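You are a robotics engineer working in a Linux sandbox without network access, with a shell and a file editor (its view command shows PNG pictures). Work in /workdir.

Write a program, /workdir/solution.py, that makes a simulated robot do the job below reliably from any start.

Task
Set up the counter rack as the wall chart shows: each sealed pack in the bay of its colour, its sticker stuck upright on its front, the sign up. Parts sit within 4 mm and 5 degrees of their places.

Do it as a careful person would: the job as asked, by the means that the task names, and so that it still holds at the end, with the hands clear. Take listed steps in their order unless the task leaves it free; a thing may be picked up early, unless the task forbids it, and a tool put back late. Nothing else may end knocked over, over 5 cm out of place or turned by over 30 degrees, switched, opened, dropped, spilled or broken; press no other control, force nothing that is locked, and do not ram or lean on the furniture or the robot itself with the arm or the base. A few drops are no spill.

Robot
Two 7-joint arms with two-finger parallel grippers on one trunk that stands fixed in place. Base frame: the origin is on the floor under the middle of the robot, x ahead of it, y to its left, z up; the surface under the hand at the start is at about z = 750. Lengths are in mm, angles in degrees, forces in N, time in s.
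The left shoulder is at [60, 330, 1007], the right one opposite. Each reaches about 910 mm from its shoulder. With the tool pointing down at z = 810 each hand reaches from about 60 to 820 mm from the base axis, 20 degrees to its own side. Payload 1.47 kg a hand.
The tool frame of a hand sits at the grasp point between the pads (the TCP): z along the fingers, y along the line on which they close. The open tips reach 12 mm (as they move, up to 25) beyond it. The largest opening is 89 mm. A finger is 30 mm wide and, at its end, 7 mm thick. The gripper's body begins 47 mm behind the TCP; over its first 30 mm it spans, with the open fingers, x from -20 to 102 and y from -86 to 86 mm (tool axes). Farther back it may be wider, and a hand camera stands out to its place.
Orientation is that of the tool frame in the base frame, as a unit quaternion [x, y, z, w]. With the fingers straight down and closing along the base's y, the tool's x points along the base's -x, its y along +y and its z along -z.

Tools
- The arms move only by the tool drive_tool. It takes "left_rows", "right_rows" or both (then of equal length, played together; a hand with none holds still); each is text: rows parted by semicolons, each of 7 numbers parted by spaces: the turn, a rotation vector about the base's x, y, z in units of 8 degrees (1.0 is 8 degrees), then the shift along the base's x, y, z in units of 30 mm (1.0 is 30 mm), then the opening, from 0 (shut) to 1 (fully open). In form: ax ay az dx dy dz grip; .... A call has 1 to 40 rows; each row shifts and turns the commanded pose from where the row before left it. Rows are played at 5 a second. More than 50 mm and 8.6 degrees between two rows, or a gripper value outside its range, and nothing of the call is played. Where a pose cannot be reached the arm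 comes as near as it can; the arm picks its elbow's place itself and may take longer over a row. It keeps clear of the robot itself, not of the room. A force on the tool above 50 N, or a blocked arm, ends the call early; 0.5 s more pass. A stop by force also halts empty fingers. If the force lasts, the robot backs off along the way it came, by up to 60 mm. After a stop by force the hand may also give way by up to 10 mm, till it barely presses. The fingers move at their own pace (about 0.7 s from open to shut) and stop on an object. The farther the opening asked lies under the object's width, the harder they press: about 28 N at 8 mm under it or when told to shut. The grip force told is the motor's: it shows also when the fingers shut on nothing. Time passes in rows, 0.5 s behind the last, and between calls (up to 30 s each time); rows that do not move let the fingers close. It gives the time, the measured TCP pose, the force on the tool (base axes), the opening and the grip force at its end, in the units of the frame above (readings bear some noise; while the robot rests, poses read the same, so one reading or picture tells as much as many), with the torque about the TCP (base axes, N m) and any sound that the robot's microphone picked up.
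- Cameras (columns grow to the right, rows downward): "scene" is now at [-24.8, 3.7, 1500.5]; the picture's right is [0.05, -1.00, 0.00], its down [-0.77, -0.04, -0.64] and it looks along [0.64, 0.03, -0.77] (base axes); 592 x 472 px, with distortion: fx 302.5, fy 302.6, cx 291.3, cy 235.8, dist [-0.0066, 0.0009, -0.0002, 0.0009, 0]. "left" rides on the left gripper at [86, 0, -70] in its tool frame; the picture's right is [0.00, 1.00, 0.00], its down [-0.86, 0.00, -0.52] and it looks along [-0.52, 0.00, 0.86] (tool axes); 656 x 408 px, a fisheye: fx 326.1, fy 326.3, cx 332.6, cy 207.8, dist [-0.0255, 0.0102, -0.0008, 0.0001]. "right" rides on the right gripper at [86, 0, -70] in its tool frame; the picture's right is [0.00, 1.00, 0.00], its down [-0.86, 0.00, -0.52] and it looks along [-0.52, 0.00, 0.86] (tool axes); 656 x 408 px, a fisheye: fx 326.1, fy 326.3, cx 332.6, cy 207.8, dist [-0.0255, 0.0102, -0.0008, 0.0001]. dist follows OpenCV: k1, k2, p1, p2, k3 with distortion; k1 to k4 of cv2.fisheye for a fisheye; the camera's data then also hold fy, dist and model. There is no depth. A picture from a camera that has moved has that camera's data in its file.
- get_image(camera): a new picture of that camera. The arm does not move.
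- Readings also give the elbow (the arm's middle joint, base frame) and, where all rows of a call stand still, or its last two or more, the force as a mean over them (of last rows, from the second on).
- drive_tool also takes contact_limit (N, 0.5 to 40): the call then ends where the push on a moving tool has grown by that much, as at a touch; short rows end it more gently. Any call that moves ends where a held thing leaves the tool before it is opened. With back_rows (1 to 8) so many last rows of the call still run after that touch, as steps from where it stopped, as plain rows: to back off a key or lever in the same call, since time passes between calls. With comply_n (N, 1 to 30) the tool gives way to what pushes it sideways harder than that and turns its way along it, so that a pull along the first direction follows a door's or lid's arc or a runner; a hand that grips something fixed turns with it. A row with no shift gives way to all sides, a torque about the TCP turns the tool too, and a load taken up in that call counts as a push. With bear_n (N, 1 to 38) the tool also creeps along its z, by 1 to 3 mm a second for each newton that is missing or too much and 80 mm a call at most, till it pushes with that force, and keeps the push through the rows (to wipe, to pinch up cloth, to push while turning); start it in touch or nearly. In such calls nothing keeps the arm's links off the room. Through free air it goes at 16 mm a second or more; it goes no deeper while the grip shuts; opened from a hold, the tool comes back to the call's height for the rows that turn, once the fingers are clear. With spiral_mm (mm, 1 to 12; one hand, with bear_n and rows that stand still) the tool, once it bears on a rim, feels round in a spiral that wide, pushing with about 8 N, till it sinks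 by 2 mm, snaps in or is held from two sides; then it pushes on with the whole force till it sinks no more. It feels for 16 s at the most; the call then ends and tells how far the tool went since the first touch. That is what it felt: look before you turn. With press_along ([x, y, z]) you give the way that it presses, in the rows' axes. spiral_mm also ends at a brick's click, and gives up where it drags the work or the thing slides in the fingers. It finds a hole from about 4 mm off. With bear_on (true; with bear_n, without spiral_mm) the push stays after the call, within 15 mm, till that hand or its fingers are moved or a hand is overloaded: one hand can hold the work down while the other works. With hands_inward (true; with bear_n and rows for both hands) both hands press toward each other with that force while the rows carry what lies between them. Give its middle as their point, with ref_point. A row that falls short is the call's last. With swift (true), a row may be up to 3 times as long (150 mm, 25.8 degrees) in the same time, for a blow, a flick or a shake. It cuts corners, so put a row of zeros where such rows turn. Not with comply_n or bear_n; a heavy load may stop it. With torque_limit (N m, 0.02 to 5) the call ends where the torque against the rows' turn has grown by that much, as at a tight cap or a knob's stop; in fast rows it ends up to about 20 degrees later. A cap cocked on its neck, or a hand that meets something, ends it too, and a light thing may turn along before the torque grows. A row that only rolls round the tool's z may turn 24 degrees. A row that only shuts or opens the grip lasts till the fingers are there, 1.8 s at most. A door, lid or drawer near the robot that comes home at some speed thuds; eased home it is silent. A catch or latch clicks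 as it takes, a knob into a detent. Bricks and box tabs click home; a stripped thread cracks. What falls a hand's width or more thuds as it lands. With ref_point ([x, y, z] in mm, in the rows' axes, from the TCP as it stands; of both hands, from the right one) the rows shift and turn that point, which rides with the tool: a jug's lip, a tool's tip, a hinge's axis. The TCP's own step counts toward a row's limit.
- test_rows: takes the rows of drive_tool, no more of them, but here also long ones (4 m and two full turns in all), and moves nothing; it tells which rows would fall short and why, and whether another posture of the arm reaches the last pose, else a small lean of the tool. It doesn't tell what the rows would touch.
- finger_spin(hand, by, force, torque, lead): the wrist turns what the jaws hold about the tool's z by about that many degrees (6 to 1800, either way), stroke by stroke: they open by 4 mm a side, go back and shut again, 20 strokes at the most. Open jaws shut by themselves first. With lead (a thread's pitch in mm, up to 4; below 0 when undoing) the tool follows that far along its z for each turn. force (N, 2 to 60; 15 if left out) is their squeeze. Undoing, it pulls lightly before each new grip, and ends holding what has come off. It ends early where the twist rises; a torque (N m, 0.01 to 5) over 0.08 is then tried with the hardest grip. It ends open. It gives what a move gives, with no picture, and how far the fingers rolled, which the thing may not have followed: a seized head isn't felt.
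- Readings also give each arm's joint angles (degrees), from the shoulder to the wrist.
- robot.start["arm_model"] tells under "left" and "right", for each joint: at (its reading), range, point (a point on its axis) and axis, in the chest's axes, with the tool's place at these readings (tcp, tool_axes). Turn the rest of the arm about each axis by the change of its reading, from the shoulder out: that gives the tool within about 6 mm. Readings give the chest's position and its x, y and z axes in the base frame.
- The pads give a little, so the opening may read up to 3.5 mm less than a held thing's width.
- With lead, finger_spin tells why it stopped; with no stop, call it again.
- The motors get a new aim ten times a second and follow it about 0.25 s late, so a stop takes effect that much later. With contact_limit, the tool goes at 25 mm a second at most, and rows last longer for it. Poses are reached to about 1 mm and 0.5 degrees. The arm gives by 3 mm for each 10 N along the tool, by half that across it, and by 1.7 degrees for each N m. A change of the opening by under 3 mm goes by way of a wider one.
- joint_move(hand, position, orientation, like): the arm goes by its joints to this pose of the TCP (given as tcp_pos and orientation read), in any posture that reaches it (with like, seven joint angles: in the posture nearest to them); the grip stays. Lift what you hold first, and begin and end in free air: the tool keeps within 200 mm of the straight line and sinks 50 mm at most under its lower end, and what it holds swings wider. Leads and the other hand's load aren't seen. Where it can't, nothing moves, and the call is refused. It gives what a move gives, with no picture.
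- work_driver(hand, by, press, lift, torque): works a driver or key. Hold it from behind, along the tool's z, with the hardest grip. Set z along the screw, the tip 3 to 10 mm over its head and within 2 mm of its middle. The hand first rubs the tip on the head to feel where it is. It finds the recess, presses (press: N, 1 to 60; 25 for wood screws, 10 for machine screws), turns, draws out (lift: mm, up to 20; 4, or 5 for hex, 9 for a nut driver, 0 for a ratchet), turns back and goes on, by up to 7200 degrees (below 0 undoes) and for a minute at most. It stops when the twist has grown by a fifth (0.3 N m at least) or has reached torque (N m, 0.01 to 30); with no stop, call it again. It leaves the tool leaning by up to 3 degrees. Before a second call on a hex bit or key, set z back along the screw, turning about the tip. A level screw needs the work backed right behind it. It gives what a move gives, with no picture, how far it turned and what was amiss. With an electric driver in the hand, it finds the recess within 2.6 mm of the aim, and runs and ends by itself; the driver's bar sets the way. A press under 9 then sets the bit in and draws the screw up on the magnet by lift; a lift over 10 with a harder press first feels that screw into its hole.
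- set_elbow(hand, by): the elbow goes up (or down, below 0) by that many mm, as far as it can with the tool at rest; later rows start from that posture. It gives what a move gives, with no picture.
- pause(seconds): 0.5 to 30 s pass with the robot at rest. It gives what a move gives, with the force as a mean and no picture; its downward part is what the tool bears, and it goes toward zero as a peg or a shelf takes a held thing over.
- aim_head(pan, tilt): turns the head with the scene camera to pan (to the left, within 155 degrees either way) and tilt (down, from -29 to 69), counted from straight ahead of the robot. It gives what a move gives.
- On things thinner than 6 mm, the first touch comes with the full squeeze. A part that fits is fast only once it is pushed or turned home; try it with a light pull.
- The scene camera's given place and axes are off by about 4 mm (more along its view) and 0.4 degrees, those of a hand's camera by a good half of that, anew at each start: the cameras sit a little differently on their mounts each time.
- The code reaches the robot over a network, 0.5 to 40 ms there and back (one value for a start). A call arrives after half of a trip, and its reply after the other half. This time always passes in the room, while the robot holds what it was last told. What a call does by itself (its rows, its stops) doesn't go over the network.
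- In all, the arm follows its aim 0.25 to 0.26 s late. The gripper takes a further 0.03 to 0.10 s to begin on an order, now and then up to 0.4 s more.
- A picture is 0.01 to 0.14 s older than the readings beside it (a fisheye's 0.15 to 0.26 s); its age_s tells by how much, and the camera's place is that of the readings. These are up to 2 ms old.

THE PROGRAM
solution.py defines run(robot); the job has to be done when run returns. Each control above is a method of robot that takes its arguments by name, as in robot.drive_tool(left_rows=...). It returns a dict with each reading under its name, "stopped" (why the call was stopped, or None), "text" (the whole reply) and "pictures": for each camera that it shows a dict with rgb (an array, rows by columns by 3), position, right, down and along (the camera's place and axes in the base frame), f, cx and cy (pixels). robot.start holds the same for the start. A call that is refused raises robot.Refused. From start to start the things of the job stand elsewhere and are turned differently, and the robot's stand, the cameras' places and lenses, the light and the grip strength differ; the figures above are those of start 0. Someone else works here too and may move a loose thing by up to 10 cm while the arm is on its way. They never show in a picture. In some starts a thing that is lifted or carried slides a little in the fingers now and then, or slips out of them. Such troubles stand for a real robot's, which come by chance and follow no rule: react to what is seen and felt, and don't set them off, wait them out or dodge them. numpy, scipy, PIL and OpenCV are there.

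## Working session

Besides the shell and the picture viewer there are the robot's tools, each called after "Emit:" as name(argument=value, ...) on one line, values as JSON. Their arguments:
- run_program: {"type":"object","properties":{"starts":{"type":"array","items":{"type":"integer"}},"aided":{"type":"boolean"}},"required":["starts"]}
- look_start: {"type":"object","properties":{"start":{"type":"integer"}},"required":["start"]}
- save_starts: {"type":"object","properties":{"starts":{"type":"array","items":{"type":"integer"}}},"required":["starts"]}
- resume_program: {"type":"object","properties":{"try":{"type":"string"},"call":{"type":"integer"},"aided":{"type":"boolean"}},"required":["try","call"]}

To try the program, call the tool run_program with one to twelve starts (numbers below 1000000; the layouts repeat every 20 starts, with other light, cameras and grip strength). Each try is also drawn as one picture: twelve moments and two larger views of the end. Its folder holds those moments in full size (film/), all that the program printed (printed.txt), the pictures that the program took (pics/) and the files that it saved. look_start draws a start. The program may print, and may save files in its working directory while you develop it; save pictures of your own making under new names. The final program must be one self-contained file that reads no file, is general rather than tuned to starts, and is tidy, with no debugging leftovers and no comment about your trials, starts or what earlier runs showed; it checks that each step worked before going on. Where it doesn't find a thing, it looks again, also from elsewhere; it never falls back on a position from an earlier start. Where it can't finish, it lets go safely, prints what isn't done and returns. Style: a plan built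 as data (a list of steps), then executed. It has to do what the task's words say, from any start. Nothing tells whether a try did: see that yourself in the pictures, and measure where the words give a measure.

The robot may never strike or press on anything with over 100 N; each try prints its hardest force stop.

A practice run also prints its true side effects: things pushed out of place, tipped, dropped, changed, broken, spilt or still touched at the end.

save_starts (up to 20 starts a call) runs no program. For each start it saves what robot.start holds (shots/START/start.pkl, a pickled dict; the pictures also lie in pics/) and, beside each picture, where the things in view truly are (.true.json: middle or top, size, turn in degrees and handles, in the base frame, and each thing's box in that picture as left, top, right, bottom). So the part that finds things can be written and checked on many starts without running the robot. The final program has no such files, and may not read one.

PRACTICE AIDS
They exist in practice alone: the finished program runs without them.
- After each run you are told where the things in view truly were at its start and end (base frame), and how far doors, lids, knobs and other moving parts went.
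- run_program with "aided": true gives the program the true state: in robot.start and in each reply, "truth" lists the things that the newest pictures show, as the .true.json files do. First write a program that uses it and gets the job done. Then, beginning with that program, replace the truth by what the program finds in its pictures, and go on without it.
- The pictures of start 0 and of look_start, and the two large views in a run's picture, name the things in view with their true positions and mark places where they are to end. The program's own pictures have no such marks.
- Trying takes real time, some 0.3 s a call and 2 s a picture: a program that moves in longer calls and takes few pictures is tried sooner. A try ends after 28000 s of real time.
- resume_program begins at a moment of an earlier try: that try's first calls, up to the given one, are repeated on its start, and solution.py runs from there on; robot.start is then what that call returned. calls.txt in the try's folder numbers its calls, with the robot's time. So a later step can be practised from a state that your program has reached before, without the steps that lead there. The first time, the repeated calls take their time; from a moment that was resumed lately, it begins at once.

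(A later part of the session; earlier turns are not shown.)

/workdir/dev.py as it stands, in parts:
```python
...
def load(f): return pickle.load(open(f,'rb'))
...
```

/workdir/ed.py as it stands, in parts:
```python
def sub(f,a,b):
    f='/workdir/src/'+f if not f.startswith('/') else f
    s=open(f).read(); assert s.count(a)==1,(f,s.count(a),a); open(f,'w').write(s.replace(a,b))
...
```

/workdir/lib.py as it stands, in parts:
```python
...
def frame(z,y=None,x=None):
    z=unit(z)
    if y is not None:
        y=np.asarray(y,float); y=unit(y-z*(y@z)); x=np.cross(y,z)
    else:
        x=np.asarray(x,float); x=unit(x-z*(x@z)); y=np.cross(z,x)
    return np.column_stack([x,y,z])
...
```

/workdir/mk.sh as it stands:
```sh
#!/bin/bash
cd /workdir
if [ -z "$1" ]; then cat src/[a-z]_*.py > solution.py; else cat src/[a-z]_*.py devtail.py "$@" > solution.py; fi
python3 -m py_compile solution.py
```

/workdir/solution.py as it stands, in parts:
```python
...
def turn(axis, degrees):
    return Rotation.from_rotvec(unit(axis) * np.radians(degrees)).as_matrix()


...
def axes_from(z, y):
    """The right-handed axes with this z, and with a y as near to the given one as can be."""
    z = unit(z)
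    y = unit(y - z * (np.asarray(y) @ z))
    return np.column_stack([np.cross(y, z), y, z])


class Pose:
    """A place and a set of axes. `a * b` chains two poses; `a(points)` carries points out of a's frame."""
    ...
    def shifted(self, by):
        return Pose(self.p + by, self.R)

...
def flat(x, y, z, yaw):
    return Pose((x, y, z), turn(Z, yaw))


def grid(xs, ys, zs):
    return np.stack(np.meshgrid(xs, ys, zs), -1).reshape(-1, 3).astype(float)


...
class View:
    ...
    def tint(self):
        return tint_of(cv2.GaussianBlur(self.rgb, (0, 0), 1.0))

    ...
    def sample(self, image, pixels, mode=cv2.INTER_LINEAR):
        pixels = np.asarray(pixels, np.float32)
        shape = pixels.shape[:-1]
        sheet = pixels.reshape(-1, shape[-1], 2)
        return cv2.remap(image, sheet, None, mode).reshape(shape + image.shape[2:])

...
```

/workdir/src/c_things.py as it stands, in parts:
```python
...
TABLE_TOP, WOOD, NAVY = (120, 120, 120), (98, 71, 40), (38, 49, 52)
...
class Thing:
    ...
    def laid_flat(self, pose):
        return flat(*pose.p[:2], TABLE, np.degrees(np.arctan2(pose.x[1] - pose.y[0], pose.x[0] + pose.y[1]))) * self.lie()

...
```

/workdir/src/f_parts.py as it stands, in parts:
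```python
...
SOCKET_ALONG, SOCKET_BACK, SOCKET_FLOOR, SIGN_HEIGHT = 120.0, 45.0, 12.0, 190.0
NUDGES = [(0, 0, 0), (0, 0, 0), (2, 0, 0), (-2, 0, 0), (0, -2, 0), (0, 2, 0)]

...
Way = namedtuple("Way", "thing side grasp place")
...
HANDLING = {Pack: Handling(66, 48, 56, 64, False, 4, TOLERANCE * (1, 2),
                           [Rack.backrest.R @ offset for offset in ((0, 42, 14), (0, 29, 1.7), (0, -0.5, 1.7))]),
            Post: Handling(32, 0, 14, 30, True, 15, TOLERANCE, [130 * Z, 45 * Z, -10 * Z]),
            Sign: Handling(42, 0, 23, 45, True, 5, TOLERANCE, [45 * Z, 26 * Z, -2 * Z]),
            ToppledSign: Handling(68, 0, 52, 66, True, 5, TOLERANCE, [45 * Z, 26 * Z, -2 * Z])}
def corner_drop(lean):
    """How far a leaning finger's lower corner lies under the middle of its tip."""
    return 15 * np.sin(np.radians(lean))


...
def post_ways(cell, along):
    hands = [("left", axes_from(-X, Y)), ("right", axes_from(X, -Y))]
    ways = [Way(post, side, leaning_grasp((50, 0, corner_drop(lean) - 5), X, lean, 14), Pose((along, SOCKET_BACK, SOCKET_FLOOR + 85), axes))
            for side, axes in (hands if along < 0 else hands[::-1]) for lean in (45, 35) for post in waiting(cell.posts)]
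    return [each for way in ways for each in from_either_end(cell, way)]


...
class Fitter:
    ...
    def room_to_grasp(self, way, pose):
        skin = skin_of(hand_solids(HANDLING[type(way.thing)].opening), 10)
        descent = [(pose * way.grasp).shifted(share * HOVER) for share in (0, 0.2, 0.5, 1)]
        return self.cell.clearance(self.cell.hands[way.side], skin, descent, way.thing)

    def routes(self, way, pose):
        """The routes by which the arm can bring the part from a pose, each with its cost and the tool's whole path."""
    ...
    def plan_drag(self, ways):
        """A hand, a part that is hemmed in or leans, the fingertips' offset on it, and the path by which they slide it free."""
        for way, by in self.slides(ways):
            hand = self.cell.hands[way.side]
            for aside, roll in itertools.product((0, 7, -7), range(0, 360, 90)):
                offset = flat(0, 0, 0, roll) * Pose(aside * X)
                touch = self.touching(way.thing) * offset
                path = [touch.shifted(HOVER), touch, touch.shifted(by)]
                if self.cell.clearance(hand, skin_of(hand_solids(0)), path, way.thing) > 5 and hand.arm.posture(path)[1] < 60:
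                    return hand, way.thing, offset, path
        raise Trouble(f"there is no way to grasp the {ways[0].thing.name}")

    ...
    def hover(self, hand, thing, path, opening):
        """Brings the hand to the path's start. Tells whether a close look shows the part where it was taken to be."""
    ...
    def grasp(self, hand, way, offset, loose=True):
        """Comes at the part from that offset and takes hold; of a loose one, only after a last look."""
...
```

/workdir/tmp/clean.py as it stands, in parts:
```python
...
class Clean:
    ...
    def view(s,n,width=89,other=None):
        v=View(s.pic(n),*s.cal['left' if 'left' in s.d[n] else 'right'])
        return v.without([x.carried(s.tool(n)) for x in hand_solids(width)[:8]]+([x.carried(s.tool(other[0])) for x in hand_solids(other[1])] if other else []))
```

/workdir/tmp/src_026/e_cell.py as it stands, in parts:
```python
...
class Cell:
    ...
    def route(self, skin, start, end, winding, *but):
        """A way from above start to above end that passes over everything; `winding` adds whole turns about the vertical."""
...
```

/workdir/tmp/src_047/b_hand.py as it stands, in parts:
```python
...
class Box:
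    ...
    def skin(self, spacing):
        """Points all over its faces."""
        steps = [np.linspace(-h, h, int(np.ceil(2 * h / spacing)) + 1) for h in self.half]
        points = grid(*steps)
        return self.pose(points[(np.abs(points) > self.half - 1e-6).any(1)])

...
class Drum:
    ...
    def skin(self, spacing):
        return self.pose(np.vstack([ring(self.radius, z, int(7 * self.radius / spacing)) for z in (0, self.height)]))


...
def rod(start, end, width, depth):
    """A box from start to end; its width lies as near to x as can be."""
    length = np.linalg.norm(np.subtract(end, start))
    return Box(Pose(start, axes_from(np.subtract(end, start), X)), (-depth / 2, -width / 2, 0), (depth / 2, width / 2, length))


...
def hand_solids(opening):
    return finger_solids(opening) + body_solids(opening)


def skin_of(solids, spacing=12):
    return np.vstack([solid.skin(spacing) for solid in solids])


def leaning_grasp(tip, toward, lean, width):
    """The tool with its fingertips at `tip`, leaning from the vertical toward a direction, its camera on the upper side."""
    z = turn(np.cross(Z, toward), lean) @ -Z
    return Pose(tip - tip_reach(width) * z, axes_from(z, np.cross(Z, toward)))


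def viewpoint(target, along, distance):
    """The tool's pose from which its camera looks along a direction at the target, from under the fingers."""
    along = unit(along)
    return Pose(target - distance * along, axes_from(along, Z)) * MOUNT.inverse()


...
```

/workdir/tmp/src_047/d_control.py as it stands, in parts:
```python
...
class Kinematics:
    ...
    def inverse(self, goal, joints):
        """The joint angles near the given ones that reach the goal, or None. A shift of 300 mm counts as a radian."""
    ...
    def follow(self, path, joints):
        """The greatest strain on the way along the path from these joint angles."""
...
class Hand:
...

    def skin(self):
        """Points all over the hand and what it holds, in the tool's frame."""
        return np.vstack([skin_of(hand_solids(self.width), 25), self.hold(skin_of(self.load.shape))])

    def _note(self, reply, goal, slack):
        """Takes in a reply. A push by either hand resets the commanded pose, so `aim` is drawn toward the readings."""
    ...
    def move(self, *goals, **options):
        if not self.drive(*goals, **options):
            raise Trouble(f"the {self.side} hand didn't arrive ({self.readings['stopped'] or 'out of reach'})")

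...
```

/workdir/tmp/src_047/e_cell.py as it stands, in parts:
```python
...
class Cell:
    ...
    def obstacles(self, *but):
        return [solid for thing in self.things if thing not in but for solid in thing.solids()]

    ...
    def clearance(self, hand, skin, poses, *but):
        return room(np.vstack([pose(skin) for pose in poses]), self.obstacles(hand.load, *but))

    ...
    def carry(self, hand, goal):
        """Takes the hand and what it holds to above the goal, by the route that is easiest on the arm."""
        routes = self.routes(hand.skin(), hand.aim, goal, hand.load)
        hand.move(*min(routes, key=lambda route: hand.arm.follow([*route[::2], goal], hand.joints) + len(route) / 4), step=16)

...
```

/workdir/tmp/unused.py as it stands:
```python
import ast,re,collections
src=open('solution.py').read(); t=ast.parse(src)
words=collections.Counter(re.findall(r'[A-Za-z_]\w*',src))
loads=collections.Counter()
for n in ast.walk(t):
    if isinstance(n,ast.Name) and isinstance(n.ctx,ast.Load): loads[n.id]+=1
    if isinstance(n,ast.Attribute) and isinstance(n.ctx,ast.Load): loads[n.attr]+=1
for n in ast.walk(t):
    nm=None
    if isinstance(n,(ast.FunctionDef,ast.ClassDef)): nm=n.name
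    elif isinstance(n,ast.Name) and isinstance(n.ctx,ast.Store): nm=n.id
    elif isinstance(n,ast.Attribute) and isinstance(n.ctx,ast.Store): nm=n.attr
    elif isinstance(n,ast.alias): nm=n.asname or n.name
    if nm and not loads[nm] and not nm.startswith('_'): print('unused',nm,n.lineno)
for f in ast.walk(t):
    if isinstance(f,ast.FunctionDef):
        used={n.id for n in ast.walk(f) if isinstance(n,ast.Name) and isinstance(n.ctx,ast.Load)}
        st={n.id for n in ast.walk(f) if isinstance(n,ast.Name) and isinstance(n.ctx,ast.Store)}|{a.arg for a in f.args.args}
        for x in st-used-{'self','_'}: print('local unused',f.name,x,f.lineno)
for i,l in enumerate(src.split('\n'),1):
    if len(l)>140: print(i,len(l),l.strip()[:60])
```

```bash
cd /workdir; for s in 9 12 3 7 18 1; do echo "== $s"; grep "CRASH\|E fallen\|^E >>.*: \|E DROP\|E drag" runs/048_start$s/log.txt | grep -v ": dropped\|Not done" | cut -c1-170 | uniq | head -40; done
```

```text
== 9
E DROP berry pack 26 [506.  86. 877.]
E fallen Pack berry pack True [437. 149. 788.] err [ 1.2 -0.5 -0.5] y-0.3 t0/0
E fallen Pack berry pack True [437. 149. 788.] err [ 1.1 -0.4 -0.6] y-0.1 t0/0
E fallen Pack berry pack True [437. 149. 789.] err [ 1.1 -0.4 -0.4] y0.0 t1/0
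E drag pillow pack left [-26.  15.   0.] [0. 0. 0.]
E DROP pillow pack 18 [462. 107. 870.]
E fallen Pack pillow pack True [415. 174. 763.] err [-0.8 -1.4  0. ] y0.0 t0/180
E drag tart pack left [-15.  26.   0.] [0. 0. 0.]
E DROP tart pack 29 [529. 189. 905.]
E fallen Pack tart pack True [812. -36. 763.] err [290.5 245.   -8. ] y-54.2 t0/170
E drag matcha pack left [-43.3  25.    0. ] [0. 0. 0.]
E DROP matcha pack 23 [557. 124. 932.]
E fallen Pack tart pack False False err ?
E fallen Pack matcha pack True [637. 203. 763.] err [-0.5 -3.8  0. ] y0.1 t0/180
E fallen Pack tart pack True [ 634. -136.  775.] err [ 327.6 -213.7  -43.1] y-38.2 t13/180
E fallen Pack matcha pack True [637. 203. 763.] err [-0.5 -3.9  0. ] y0.2 t0/180
E drag matcha pack left [-43.3  25.    0. ] [0. 0. 0.]
E >> seat the last pack: there is no way to grasp the tart pack
E fallen Pack tart pack False False err ?
E fallen Pack tart pack True [ 605. -164.  798.] err [-410.    22.4   38.9] y-77.2 t31/180
E >> seat the last pack: there is no way to grasp the tart pack
E fallen Pack tart pack True [835. 177. 782.] err [ 276.6 -196.9   73.1] y23.8 t9/180
E >> seat the last pack: there is no way to grasp the tart pack
E fallen Pack tart pack False False err ?
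E fallen Pack tart pack True [780. -24. 763.] err [-139.2 -358.8    0. ] y66.7 t0/180
E >> seat the last pack: the tart pack isn't where it was
E fallen Pack tart pack True [777. -25. 763.] err [-157.9 -349.     0. ] y69.4 t0/180
E >> seat the last pack: the tart pack isn't where it was
E fallen Pack tart pack False False err ?
E fallen Pack tart pack True [770.  -2. 763.] err [ 178.1 -315.7    0. ] y17.6 t0/180
E >> seat the last pack: there is no way to grasp the tart pack
E fallen Pack tart pack True [ 584. -159.  763.] err [399.9 -26.8   0. ] y-75.9 t0/180
E >> seat the last pack: there is no way to grasp the tart pack
== 12
E DROP berry pack 30 [555.  37. 845.]
E fallen Pack berry pack True [537.  51. 774.] err [ 0.2  0.6 -3.6] y-0.6 t15/17
E DROP pillow pack 12 [480.  96. 822.]
E fallen Pack pillow pack True [487. 108. 763.] err [-0.6  1.1  0. ] y-0.5 t0/0
E DROP tart pack 18 [625. 194. 865.]
E fallen Pack tart pack True [609. 207. 762.] err [-3.2  1.7 -1.9] y1.2 t7/0
E drag matcha pack left [-43.3  25.    0. ] [0. 0. 0.]
E DROP matcha pack 25 [597. 181. 820.]
E fallen Pack matcha pack True [613. 205. 763.] err [ 2.9 -0.   0. ] y0.2 t0/0
E DROP post 18 [555. -23. 835.]
E fallen Post post True [528. -26. 757.] err [0.5 2.3 0. ] y-0.2 t0/90
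E drag post right [-15.  26.   0.] [0. 0. 0.]
E DROP post 24 [581. -23. 842.]
E fallen Post post True [564. -20. 757.] err [-0.3  3.2  0. ] y-0.0 t0/90
== 3
E DROP berry pack 24 [479. 126. 865.]
E fallen Pack berry pack True [441. 146. 793.] err [0.3 2.3 0.1] y-89.6 t6/4
E DROP tart pack 30 [511. 224. 890.]
E fallen Pack tart pack True [468. 266. 763.] err [-1.2 -0.8  0. ] y-0.8 t0/0
E fallen Pack berry pack True [442. 147. 794.] err [1.4 1.1 0.4] y1.9 t13/4
E DROP pillow pack 13 [464. 137. 865.]
E fallen Pack tart pack True [468. 266. 763.] err [-0.8 -0.8  0. ] y-0.3 t0/0
E fallen Pack pillow pack True [418. 147. 763.] err [ 0.1 -0.1  0. ] y0.6 t0/0
E drag matcha pack left [-50.   0.   0.] [0. 0. 0.]
E DROP matcha pack 21 [507. 161. 937.]
E fallen Pack matcha pack True [404. 153. 763.] err [ 0.6 -0.3  0. ] y0.0 t0/0
E DROP post 17 [434.  48. 851.]
E fallen Post post True [375.  37. 769.] err [0.7 0.1 1.3] y-89.2 t9/97
E DROP post 28 [517. -64. 977.]
E fallen Post post True [357.   4. 757.] err [-0.1 -0.6  0. ] y-89.9 t0/90
== 7
E DROP berry pack 8 [474. 207. 825.]
E fallen Pack berry pack True [473. 237. 763.] err [ 0.3 -0.7  0. ] y-0.0 t0/0
E DROP pillow pack 19 [544.  43. 862.]
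E fallen Pack pillow pack True [460.  50. 767.] err [ 0.5 -0.7  0.2] y0.5 t10/11
E fallen Pack berry pack True [473. 236. 763.] err [ 0.1 -0.4  0. ] y0.3 t0/0
E drag berry pack left [-26.  15.   0.] [0. 0. 0.]
E DROP tart pack 28 [598. 123. 881.]
E fallen Pack tart pack True [830. -78. 763.] err [-210.1 -361.   -15. ] y-41.1 t0/90
E drag matcha pack left [-50.   0.   0.] [0. 0. 0.]
E >> seat the third pack: the fingers didn't get round the matcha pack
E fallen Pack tart pack True [816. -32. 763.] err [ 194.2 -335.2  -15. ] y66.6 t0/90
E >> seat the third pack: the fingers didn't get round the matcha pack
E fallen Pack tart pack True [832. -84. 763.] err [-190.9  390.   -15. ] y66.9 t0/90
E >> seat the third pack: the fingers didn't get round the matcha pack
E fallen Pack tart pack True [830. -79. 763.] err [-225.2 -365.5  -15. ] y-55.2 t0/90
E >> seat the third pack: the fingers didn't get round the matcha pack
E fallen Pack tart pack True [817.   5. 763.] err [ 231.4 -280.9  -15. ] y62.0 t0/90
E >> seat the third pack: the fingers didn't get round the matcha pack
E fallen Pack tart pack True [832. -87. 763.] err [-187.5  393.1  -15. ] y67.2 t0/90
E >> seat the third pack: the fingers didn't get round the matcha pack
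== 18
E DROP berry pack 20 [568. 243. 863.]
E fallen Pack berry pack True [563. 254. 781.] err [ 0.7 -0.7 -0.1] y-0.5 t20/21
E DROP pillow pack 8 [537. 236. 816.]
E fallen Pack pillow pack True [529. 248. 763.] err [-0.5  0.5  0. ] y0.5 t0/0
E DROP tart pack 15 [650. 284. 875.]
E fallen Pack tart pack True [622. 193. 763.] err [ 70.   35.6 -15. ] y-12.3 t0/90
E drag matcha pack left [-50.   0.   0.] [0. 0. 0.]
E DROP matcha pack 25 [549. 137. 853.]
E fallen Pack tart pack True [751.  95. 776.] err [  19.9 -188.6  -19.1] y-15.9 t34/90
E fallen Pack matcha pack True [497. 148. 770.] err [ 1.2 -1.1 -0.2] y0.0 t13/11
E drag matcha pack left [ 0. 50.  0.] [0. 0. 0.]
E >> seat the last pack: there is no way to grasp the tart pack
E fallen Pack tart pack True [737. -61. 763.] err [ 196.4 -268.   -15. ] y-59.7 t0/90
E >> seat the last pack: there is no way to grasp the tart pack
E fallen Pack tart pack True [789. -41. 769.] err [-167.7 -281.6   36.9] y17.5 t16/90
E >> seat the last pack: there is no way to grasp the tart pack
E fallen Pack tart pack True [878.  68. 763.] err [-152.2  249.6  -15. ] y-19.9 t0/90
E >> seat the last pack: there is no way to grasp the tart pack
E fallen Pack tart pack True [617. 223. 768.] err [ -1.7  55.6 -15.5] y-82.9 t17/90
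E >> seat the last pack: there is no way to grasp the tart pack
E fallen Pack tart pack True [801. -42. 763.] err [-179.1 -283.5  -15. ] y20.3 t0/90
E >> seat the last pack: there is no way to grasp the tart pack
E fallen Pack tart pack True [751.  92. 776.] err [  16.7 -192.4  -11.9] y-14.8 t34/90
E >> seat the last pack: there is no way to grasp the tart pack
== 1
E DROP pillow pack 25 [443. 154. 878.]
E fallen Pack pillow pack True [559. -80. 781.] err [-140.7  290.4  172.4] y4.8 t27/0
E DROP berry pack 24 [466. 154. 871.]
E fallen Pack pillow pack True [305. 172. 763.] err [ 0.9 30.6  0. ] y0.9 t0/0
E fallen Pack berry pack True [400. 207. 771.] err [ 13.3  -2.4 -12.2] y82.6 t21/90
E >> seat the first pack: the berry pack isn't where it was
E fallen Pack pillow pack True [300. 200. 763.] err [-0.9 -1.8  0. ] y0.3 t0/0
E fallen Pack berry pack True [401. 223. 773.] err [ 3.6 -1.6 -2.9] y82.2 t40/90
E DROP tart pack 28 [485. 255. 899.]
E fallen Pack tart pack True [418. 306. 763.] err [-0.5 -1.6  0. ] y0.1 t0/0
E fallen Pack pillow pack True [559. -77. 780.] err [-162.6  293.2  179.6] y8.4 t28/0
E fallen Pack berry pack True [374. 221. 774.] err [-6.7 28.8 -3.2] y86.6 t24/90
E >> seat the first pack: the berry pack isn't where it was
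E fallen Pack tart pack True [418. 306. 763.] err [-0.9 -2.5  0. ] y0.1 t0/0
E fallen Pack pillow pack True [305. 172. 763.] err [ 0.5 30.2  0. ] y0.5 t0/0
E fallen Pack berry pack True [400. 212. 766.] err [  7.6  -2.6 -15.2] y88.2 t20/90
E >> seat the second pack: the berry pack isn't where it was
E fallen Pack pillow pack True [301. 200. 763.] err [-0.7 -1.8  0. ] y0.4 t0/0
E fallen Pack berry pack True [401. 223. 773.] err [ 3.7 -1.7 -3.2] y86.8 t40/90
E drag pillow pack left [  0. -50.   0.] [0. 0. 0.]
E drag berry pack left [-26.  15.   0.] [0. 0. 0.]
E >> seat the third pack: the berry pack isn't where it was pushed
E fallen Pack berry pack True [357. 250. 763.] err [-10.6  26.2 -15. ] y44.2 t0/90
E >> seat the third pack: the berry pack isn't where it was
E fallen Pack berry pack True [351. 238. 763.] err [ -0.2  30.6 -15. ] y-88.2 t0/90
E >> seat the third pack: the berry pack isn't where it was
E fallen Pack berry pack True [ 470. -194.  791.] err [-144.2  375.9 -179.2] y-5.7 t28/90
E >> seat the third pack: the berry pack isn't where it was
E fallen Pack berry pack False False err ?
E fallen Pack berry pack True [352. 238. 763.] err [ -0.1  30.5 -15. ] y-88.6 t0/90
E >> seat the third pack: the berry pack isn't where it was
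E fallen Pack berry pack True [352. 242. 763.] err [  2.2  29.8 -15. ] y89.2 t0/90
E >> seat the third pack: the berry pack isn't where it was
E fallen Pack berry pack True [354. 213. 763.] err [  0.2  37.4 -15. ] y-46.6 t0/90
E >> seat the third pack: the berry pack isn't where it was
```

```bash
cd /workdir && ./mk.sh && python3 tmp/unused.py; awk 'length>130 {print FILENAME":"FNR": "length}' src/*.py
```

```text
unused run 1656
local unused lines eye 648
local unused lines eye 725
local unused lines eye 739
local unused lines eye 757
src/c_things.py:183: 137
src/c_things.py:266: 131
src/e_cell.py:43: 133
src/e_cell.py:198: 140
src/f_parts.py:51: 140
src/f_parts.py:60: 132
src/f_parts.py:112: 132
src/f_parts.py:135: 131
src/f_parts.py:195: 132
src/g_stickers.py:39: 131
```

```bash
cd /workdir && awk 'length>125 {print FILENAME":"FNR": "$0}' src/*.py
```

```text
src/b_hand.py:62:     return Box(Pose(start, axes_from(np.subtract(end, start), X)), (-depth / 2, -width / 2, 0), (depth / 2, width / 2, length))
src/c_things.py:63:             off = np.linalg.norm((view.sample(view.tint, pixels)[:, 0] - self.tint[0]) / self.spread[0] * (0.6, 1, 1), axis=1)
src/c_things.py:183:                       (np.vstack([backrest(grid((-174, 174), (-10, -30, -50), 0)), grid(np.linspace(-150, 150, 6), -72, 0)]), TABLE_TOP))
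src/c_things.py:266:     pattern = Pattern((grid((0, *np.linspace(-78, 78, 14)), 0, 4), WOOD), (grid(np.linspace(-70, 70, 8), (-19, 19), 0), TABLE_TOP),
src/e_cell.py:43:         """The views without whatever stands in front of the thing; for a post, also without the rack, whose wood is like its own."""
src/e_cell.py:195:         """Ways from above start to above end: turning the short or the long way round, straight or bowed toward the robot."""
src/e_cell.py:198:             corners = [Pose(pose.p - bow * np.sin(k * np.pi / 4) * X, turn(Z, 90 * k * winding) @ pose.R) for k, pose in enumerate(corners)]
src/e_cell.py:204:         hand.move(*min(routes, key=lambda route: hand.arm.follow([*route[::2], goal], hand.joints) + len(route) / 4), step=16)
src/f_parts.py:51:     ways = [Way(post, side, leaning_grasp((50, 0, corner_drop(lean) - 5), X, lean, 14), Pose((along, SOCKET_BACK, SOCKET_FLOOR + 85), axes))
src/f_parts.py:57:     """An upright sign is held by its faces, from above; one on its side by its top and bottom, and so put up from the front."""
src/f_parts.py:60:         return [Way(sign, side, leaning_grasp((along, 0, corner_drop(lean) - depth), toward, lean, 52), place * Pose(R=turn(X, 90)))
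src/f_parts.py:112:         skin = np.vstack([skin_of(hand_solids(HANDLING[type(way.thing)].width), 25), way.grasp.inverse()(skin_of(way.thing.shape))])
src/f_parts.py:120:         """The first way that leaves room for the hand and is easy on the arm, else the easiest one; with its route and path."""
src/f_parts.py:135:         for brushed, length, way, bearing in itertools.product(([], cell.posts), (30, 50, 75, 100, 130), lying, range(0, 360, 30)):
src/f_parts.py:137:             skin, end, others = skin_of(thing.shape), thing.laid_flat(thing.pose).shifted(by), cell.obstacles(thing, *brushed)
src/f_parts.py:144:         """A hand, a part that is hemmed in or leans, the fingertips' offset on it, and the path by which they slide it free."""
src/f_parts.py:151:                 if self.cell.clearance(hand, skin_of(hand_solids(0)), path, way.thing) > 5 and hand.arm.posture(path)[1] < 60:
src/f_parts.py:195:             if self.hover(hand, way.thing, path, HANDLING[type(way.thing)].opening) and self.room_to_grasp(way, way.thing.pose) > 2:
src/f_parts.py:228:             pose = viewpoint(target, self.cell.rack.pose.R @ (aside * hand.outward[1], 1, -0.45 * np.hypot(aside, 1)), distance)
src/g_stickers.py:39:         """The tab's poses while the sticker is laid, at an angle to the face: over it, surely touching, and with its foot flat."""
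src/g_stickers.py:107:         """Notes where the rack stands. Gives the left hand's view, raised or lowered till the rack in it rests on the table."""
```

```bash
cd /workdir && cat > tmp/e.py <<'E'
from ed import *
sub('b_hand.py','''    length = np.linalg.norm(np.subtract(end, start))
    return Box(Pose(start, axes_from(np.subtract(end, start), X)), (-depth / 2, -width / 2, 0), (depth / 2, width / 2, length))''','''    span = np.subtract(end, start)
    return Box(Pose(start, axes_from(span, X)), (-depth / 2, -width / 2, 0), (depth / 2, width / 2, np.linalg.norm(span)))''')
sub('c_things.py','''            off = np.linalg.norm((view.sample(view.tint, pixels)[:, 0] - self.tint[0]) / self.spread[0] * (0.6, 1, 1), axis=1)
''','''            tints = view.sample(view.tint, pixels)[:, 0]
            off = np.linalg.norm((tints - self.tint[0]) / self.spread[0] * (0.6, 1, 1), axis=1)
''')
sub('c_things.py','''(np.vstack([backrest(grid((-174, 174), (-10, -30, -50), 0)), grid(np.linspace(-150, 150, 6), -72, 0)]), TABLE_TOP))''','''(np.vstack([backrest(grid((-174, 174), (-10, -30, -50), 0)),
                                  grid(np.linspace(-150, 150, 6), -72, 0)]), TABLE_TOP))''')
sub('c_things.py','''WOOD), (grid(np.linspace(-70, 70, 8), (-19, 19), 0), TABLE_TOP),
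                      (grid((-95''','''WOOD),
                      (grid(np.linspace(-70, 70, 8), (-19, 19), 0), TABLE_TOP), (grid((-95''')
sub('e_cell.py','''"""The views without whatever stands in front of the thing; for a post, also without the rack, whose wood is like its own."""''','''"""The views without whatever stands in front of the thing; for a post, also without the rack's like wood."""''')
sub('e_cell.py','''"""Ways from above start to above end: turning the short or the long way round, straight or bowed toward the robot."""''','''"""Ways from above start to above end: turning the short or the long way round, straight or bowed inward."""''')
sub('e_cell.py','''            corners = [Pose(pose.p - bow * np.sin(k * np.pi / 4) * X, turn(Z, 90 * k * winding) @ pose.R) for k, pose in enumerate(corners)]
''','''            corners = [Pose(pose.p - bow * np.sin(k * np.pi / 4) * X, turn(Z, 90 * k * winding) @ pose.R)
                       for k, pose in enumerate(corners)]
''')
sub('e_cell.py','''        hand.move(*min(routes, key=lambda route: hand.arm.follow([*route[::2], goal], hand.joints) + len(route) / 4), step=16)
''','''        easiest = min(routes, key=lambda route: hand.arm.follow([*route[::2], goal], hand.joints) + len(route) / 4)
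        hand.move(*easiest, step=16)
''')
sub('f_parts.py','''    hands = [("left", axes_from(-X, Y)), ("right", axes_from(X, -Y))]
    ways = [Way(post, side, leaning_grasp((50, 0, corner_drop(lean) - 5), X, lean, 14), Pose((along, SOCKET_BACK, SOCKET_FLOOR + 85), axes))
''','''    middle, hands = (along, SOCKET_BACK, SOCKET_FLOOR + 85), [("left", axes_from(-X, Y)), ("right", axes_from(X, -Y))]
    ways = [Way(post, side, leaning_grasp((50, 0, corner_drop(lean) - 5), X, lean, 14), Pose(middle, axes))
''')
sub('f_parts.py','''"""An upright sign is held by its faces, from above; one on its side by its top and bottom, and so put up from the front."""''','''"""An upright sign is held by its faces; one on its side by its top and bottom, and so put up from the front."""''')
sub('f_parts.py','''        return [Way(sign, side, leaning_grasp((along, 0, corner_drop(lean) - depth), toward, lean, 52), place * Pose(R=turn(X, 90)))
''','''        place *= Pose(R=turn(X, 90))
        return [Way(sign, side, leaning_grasp((along, 0, corner_drop(lean) - depth), toward, lean, 52), place)
''')
sub('f_parts.py','''        skin = np.vstack([skin_of(hand_solids(HANDLING[type(way.thing)].width), 25), way.grasp.inverse()(skin_of(way.thing.shape))])
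''','''        skin = loaded_skin(HANDLING[type(way.thing)].width, way.thing, way.grasp.inverse())
''')
sub('d_control.py','''    def skin(self):
        """Points all over the hand and what it holds, in the tool's frame."""
        return np.vstack([skin_of(hand_solids(self.width), 25), self.hold(skin_of(self.load.shape))])

''','')
sub('e_cell.py','self.routes(hand.skin(), hand.aim','self.routes(loaded_skin(hand.width, hand.load, hand.hold), hand.aim')
sub('b_hand.py','''def leaning_grasp(''','''def loaded_skin(opening, load, hold):
    """Points all over the hand and what it holds, in the tool's frame."""
    return np.vstack([skin_of(hand_solids(opening), 25), hold(skin_of(load.shape))])


def leaning_grasp(''')
sub('f_parts.py','''"""The first way that leaves room for the hand and is easy on the arm, else the easiest one; with its route and path."""''','''"""The first way that leaves the hand room and is easy on the arm, else the easiest; with its route and path."""''')
sub('f_parts.py','''itertools.product(([], cell.posts), (30, 50, 75, 100, 130), lying, range(0, 360, 30)):''','''itertools.product(([], cell.posts), DRAGS, lying, range(0, 360, 30)):''')
sub('f_parts.py','''NUDGES = [''','''DRAGS = (30, 50, 75, 100, 130)
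NUDGES = [''')
sub('f_parts.py','''            skin, end, others = skin_of(thing.shape), thing.laid_flat(thing.pose).shifted(by), cell.obstacles(thing, *brushed)
''','''            skin, end = skin_of(thing.shape), thing.laid_flat(thing.pose).shifted(by)
            others = cell.obstacles(thing, *brushed)
''')
sub('f_parts.py','''"""A hand, a part that is hemmed in or leans, the fingertips' offset on it, and the path by which they slide it free."""''','''"""A hand, a part that is hemmed in or leans, the fingertips' offset on it, and their path to slide it free."""''')
sub('f_parts.py','''            hand = self.cell.hands[way.side]
            for aside, roll''','''            hand, skin = self.cell.hands[way.side], skin_of(hand_solids(0))
            for aside, roll''')
sub('f_parts.py','self.cell.clearance(hand, skin_of(hand_solids(0)), path, way.thing) > 5','self.cell.clearance(hand, skin, path, way.thing) > 5')
sub('f_parts.py','''            hand = self.cell.hands[way.side]
            if self.hover(hand, way.thing, path, HANDLING[type(way.thing)].opening) and self.room_to_grasp(way, way.thing.pose) > 2:''','''            hand, thing = self.cell.hands[way.side], way.thing
            if self.hover(hand, thing, path, HANDLING[type(thing)].opening) and self.room_to_grasp(way, thing.pose) > 2:''')
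sub('f_parts.py','''            pose = viewpoint(target, self.cell.rack.pose.R @ (aside * hand.outward[1], 1, -0.45 * np.hypot(aside, 1)), distance)
''','''            along = self.cell.rack.pose.R @ (aside * hand.outward[1], 1, -0.45 * np.hypot(aside, 1))
            pose = viewpoint(target, along, distance)
''')
sub('g_stickers.py','''"""The tab's poses while the sticker is laid, at an angle to the face: over it, surely touching, and with its foot flat."""''','''"""The tab's poses, at an angle to the face: with the sticker over it, surely touching, and its foot flat."""''')
sub('g_stickers.py','''"""Notes where the rack stands. Gives the left hand's view, raised or lowered till the rack in it rests on the table."""''','''"""Notes where the rack stands. Gives the left hand's view, raised or lowered till the rack rests on the table."""''')
E
PYTHONPATH=. python3 tmp/e.py; ./mk.sh; python3 tmp/unused.py; grep -n "\.skin()" src/*.py devtail.py; OMP_NUM_THREADS=1 ./py tmp/mc.py part 0 6; cp solution.py tmp/solution_049.py; cp -r src tmp/src_049
```

```text
unused run 1665
local unused lines eye 655
local unused lines eye 732
local unused lines eye 746
local unused lines eye 764
0 post [ -5. -42.] [644. -38.] OK DRAG mat | DRAG pos 6s
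1 matcha pack [-34. -33.] [517. -69.] OK DRAG pos 3s
2 post [ 23. -53.] [625.   7.] OK DRAG mat | DRAG pos 6s
3 post [ 17. -51.] [581. -81.] OK DRAG mat 4s
4 post [ 35. -36.] [ 723. -101.] OK DRAG ber | DRAG pos 5s
5 post [-32.  29.] [625.  75.] OK DRAG mat 4s
```

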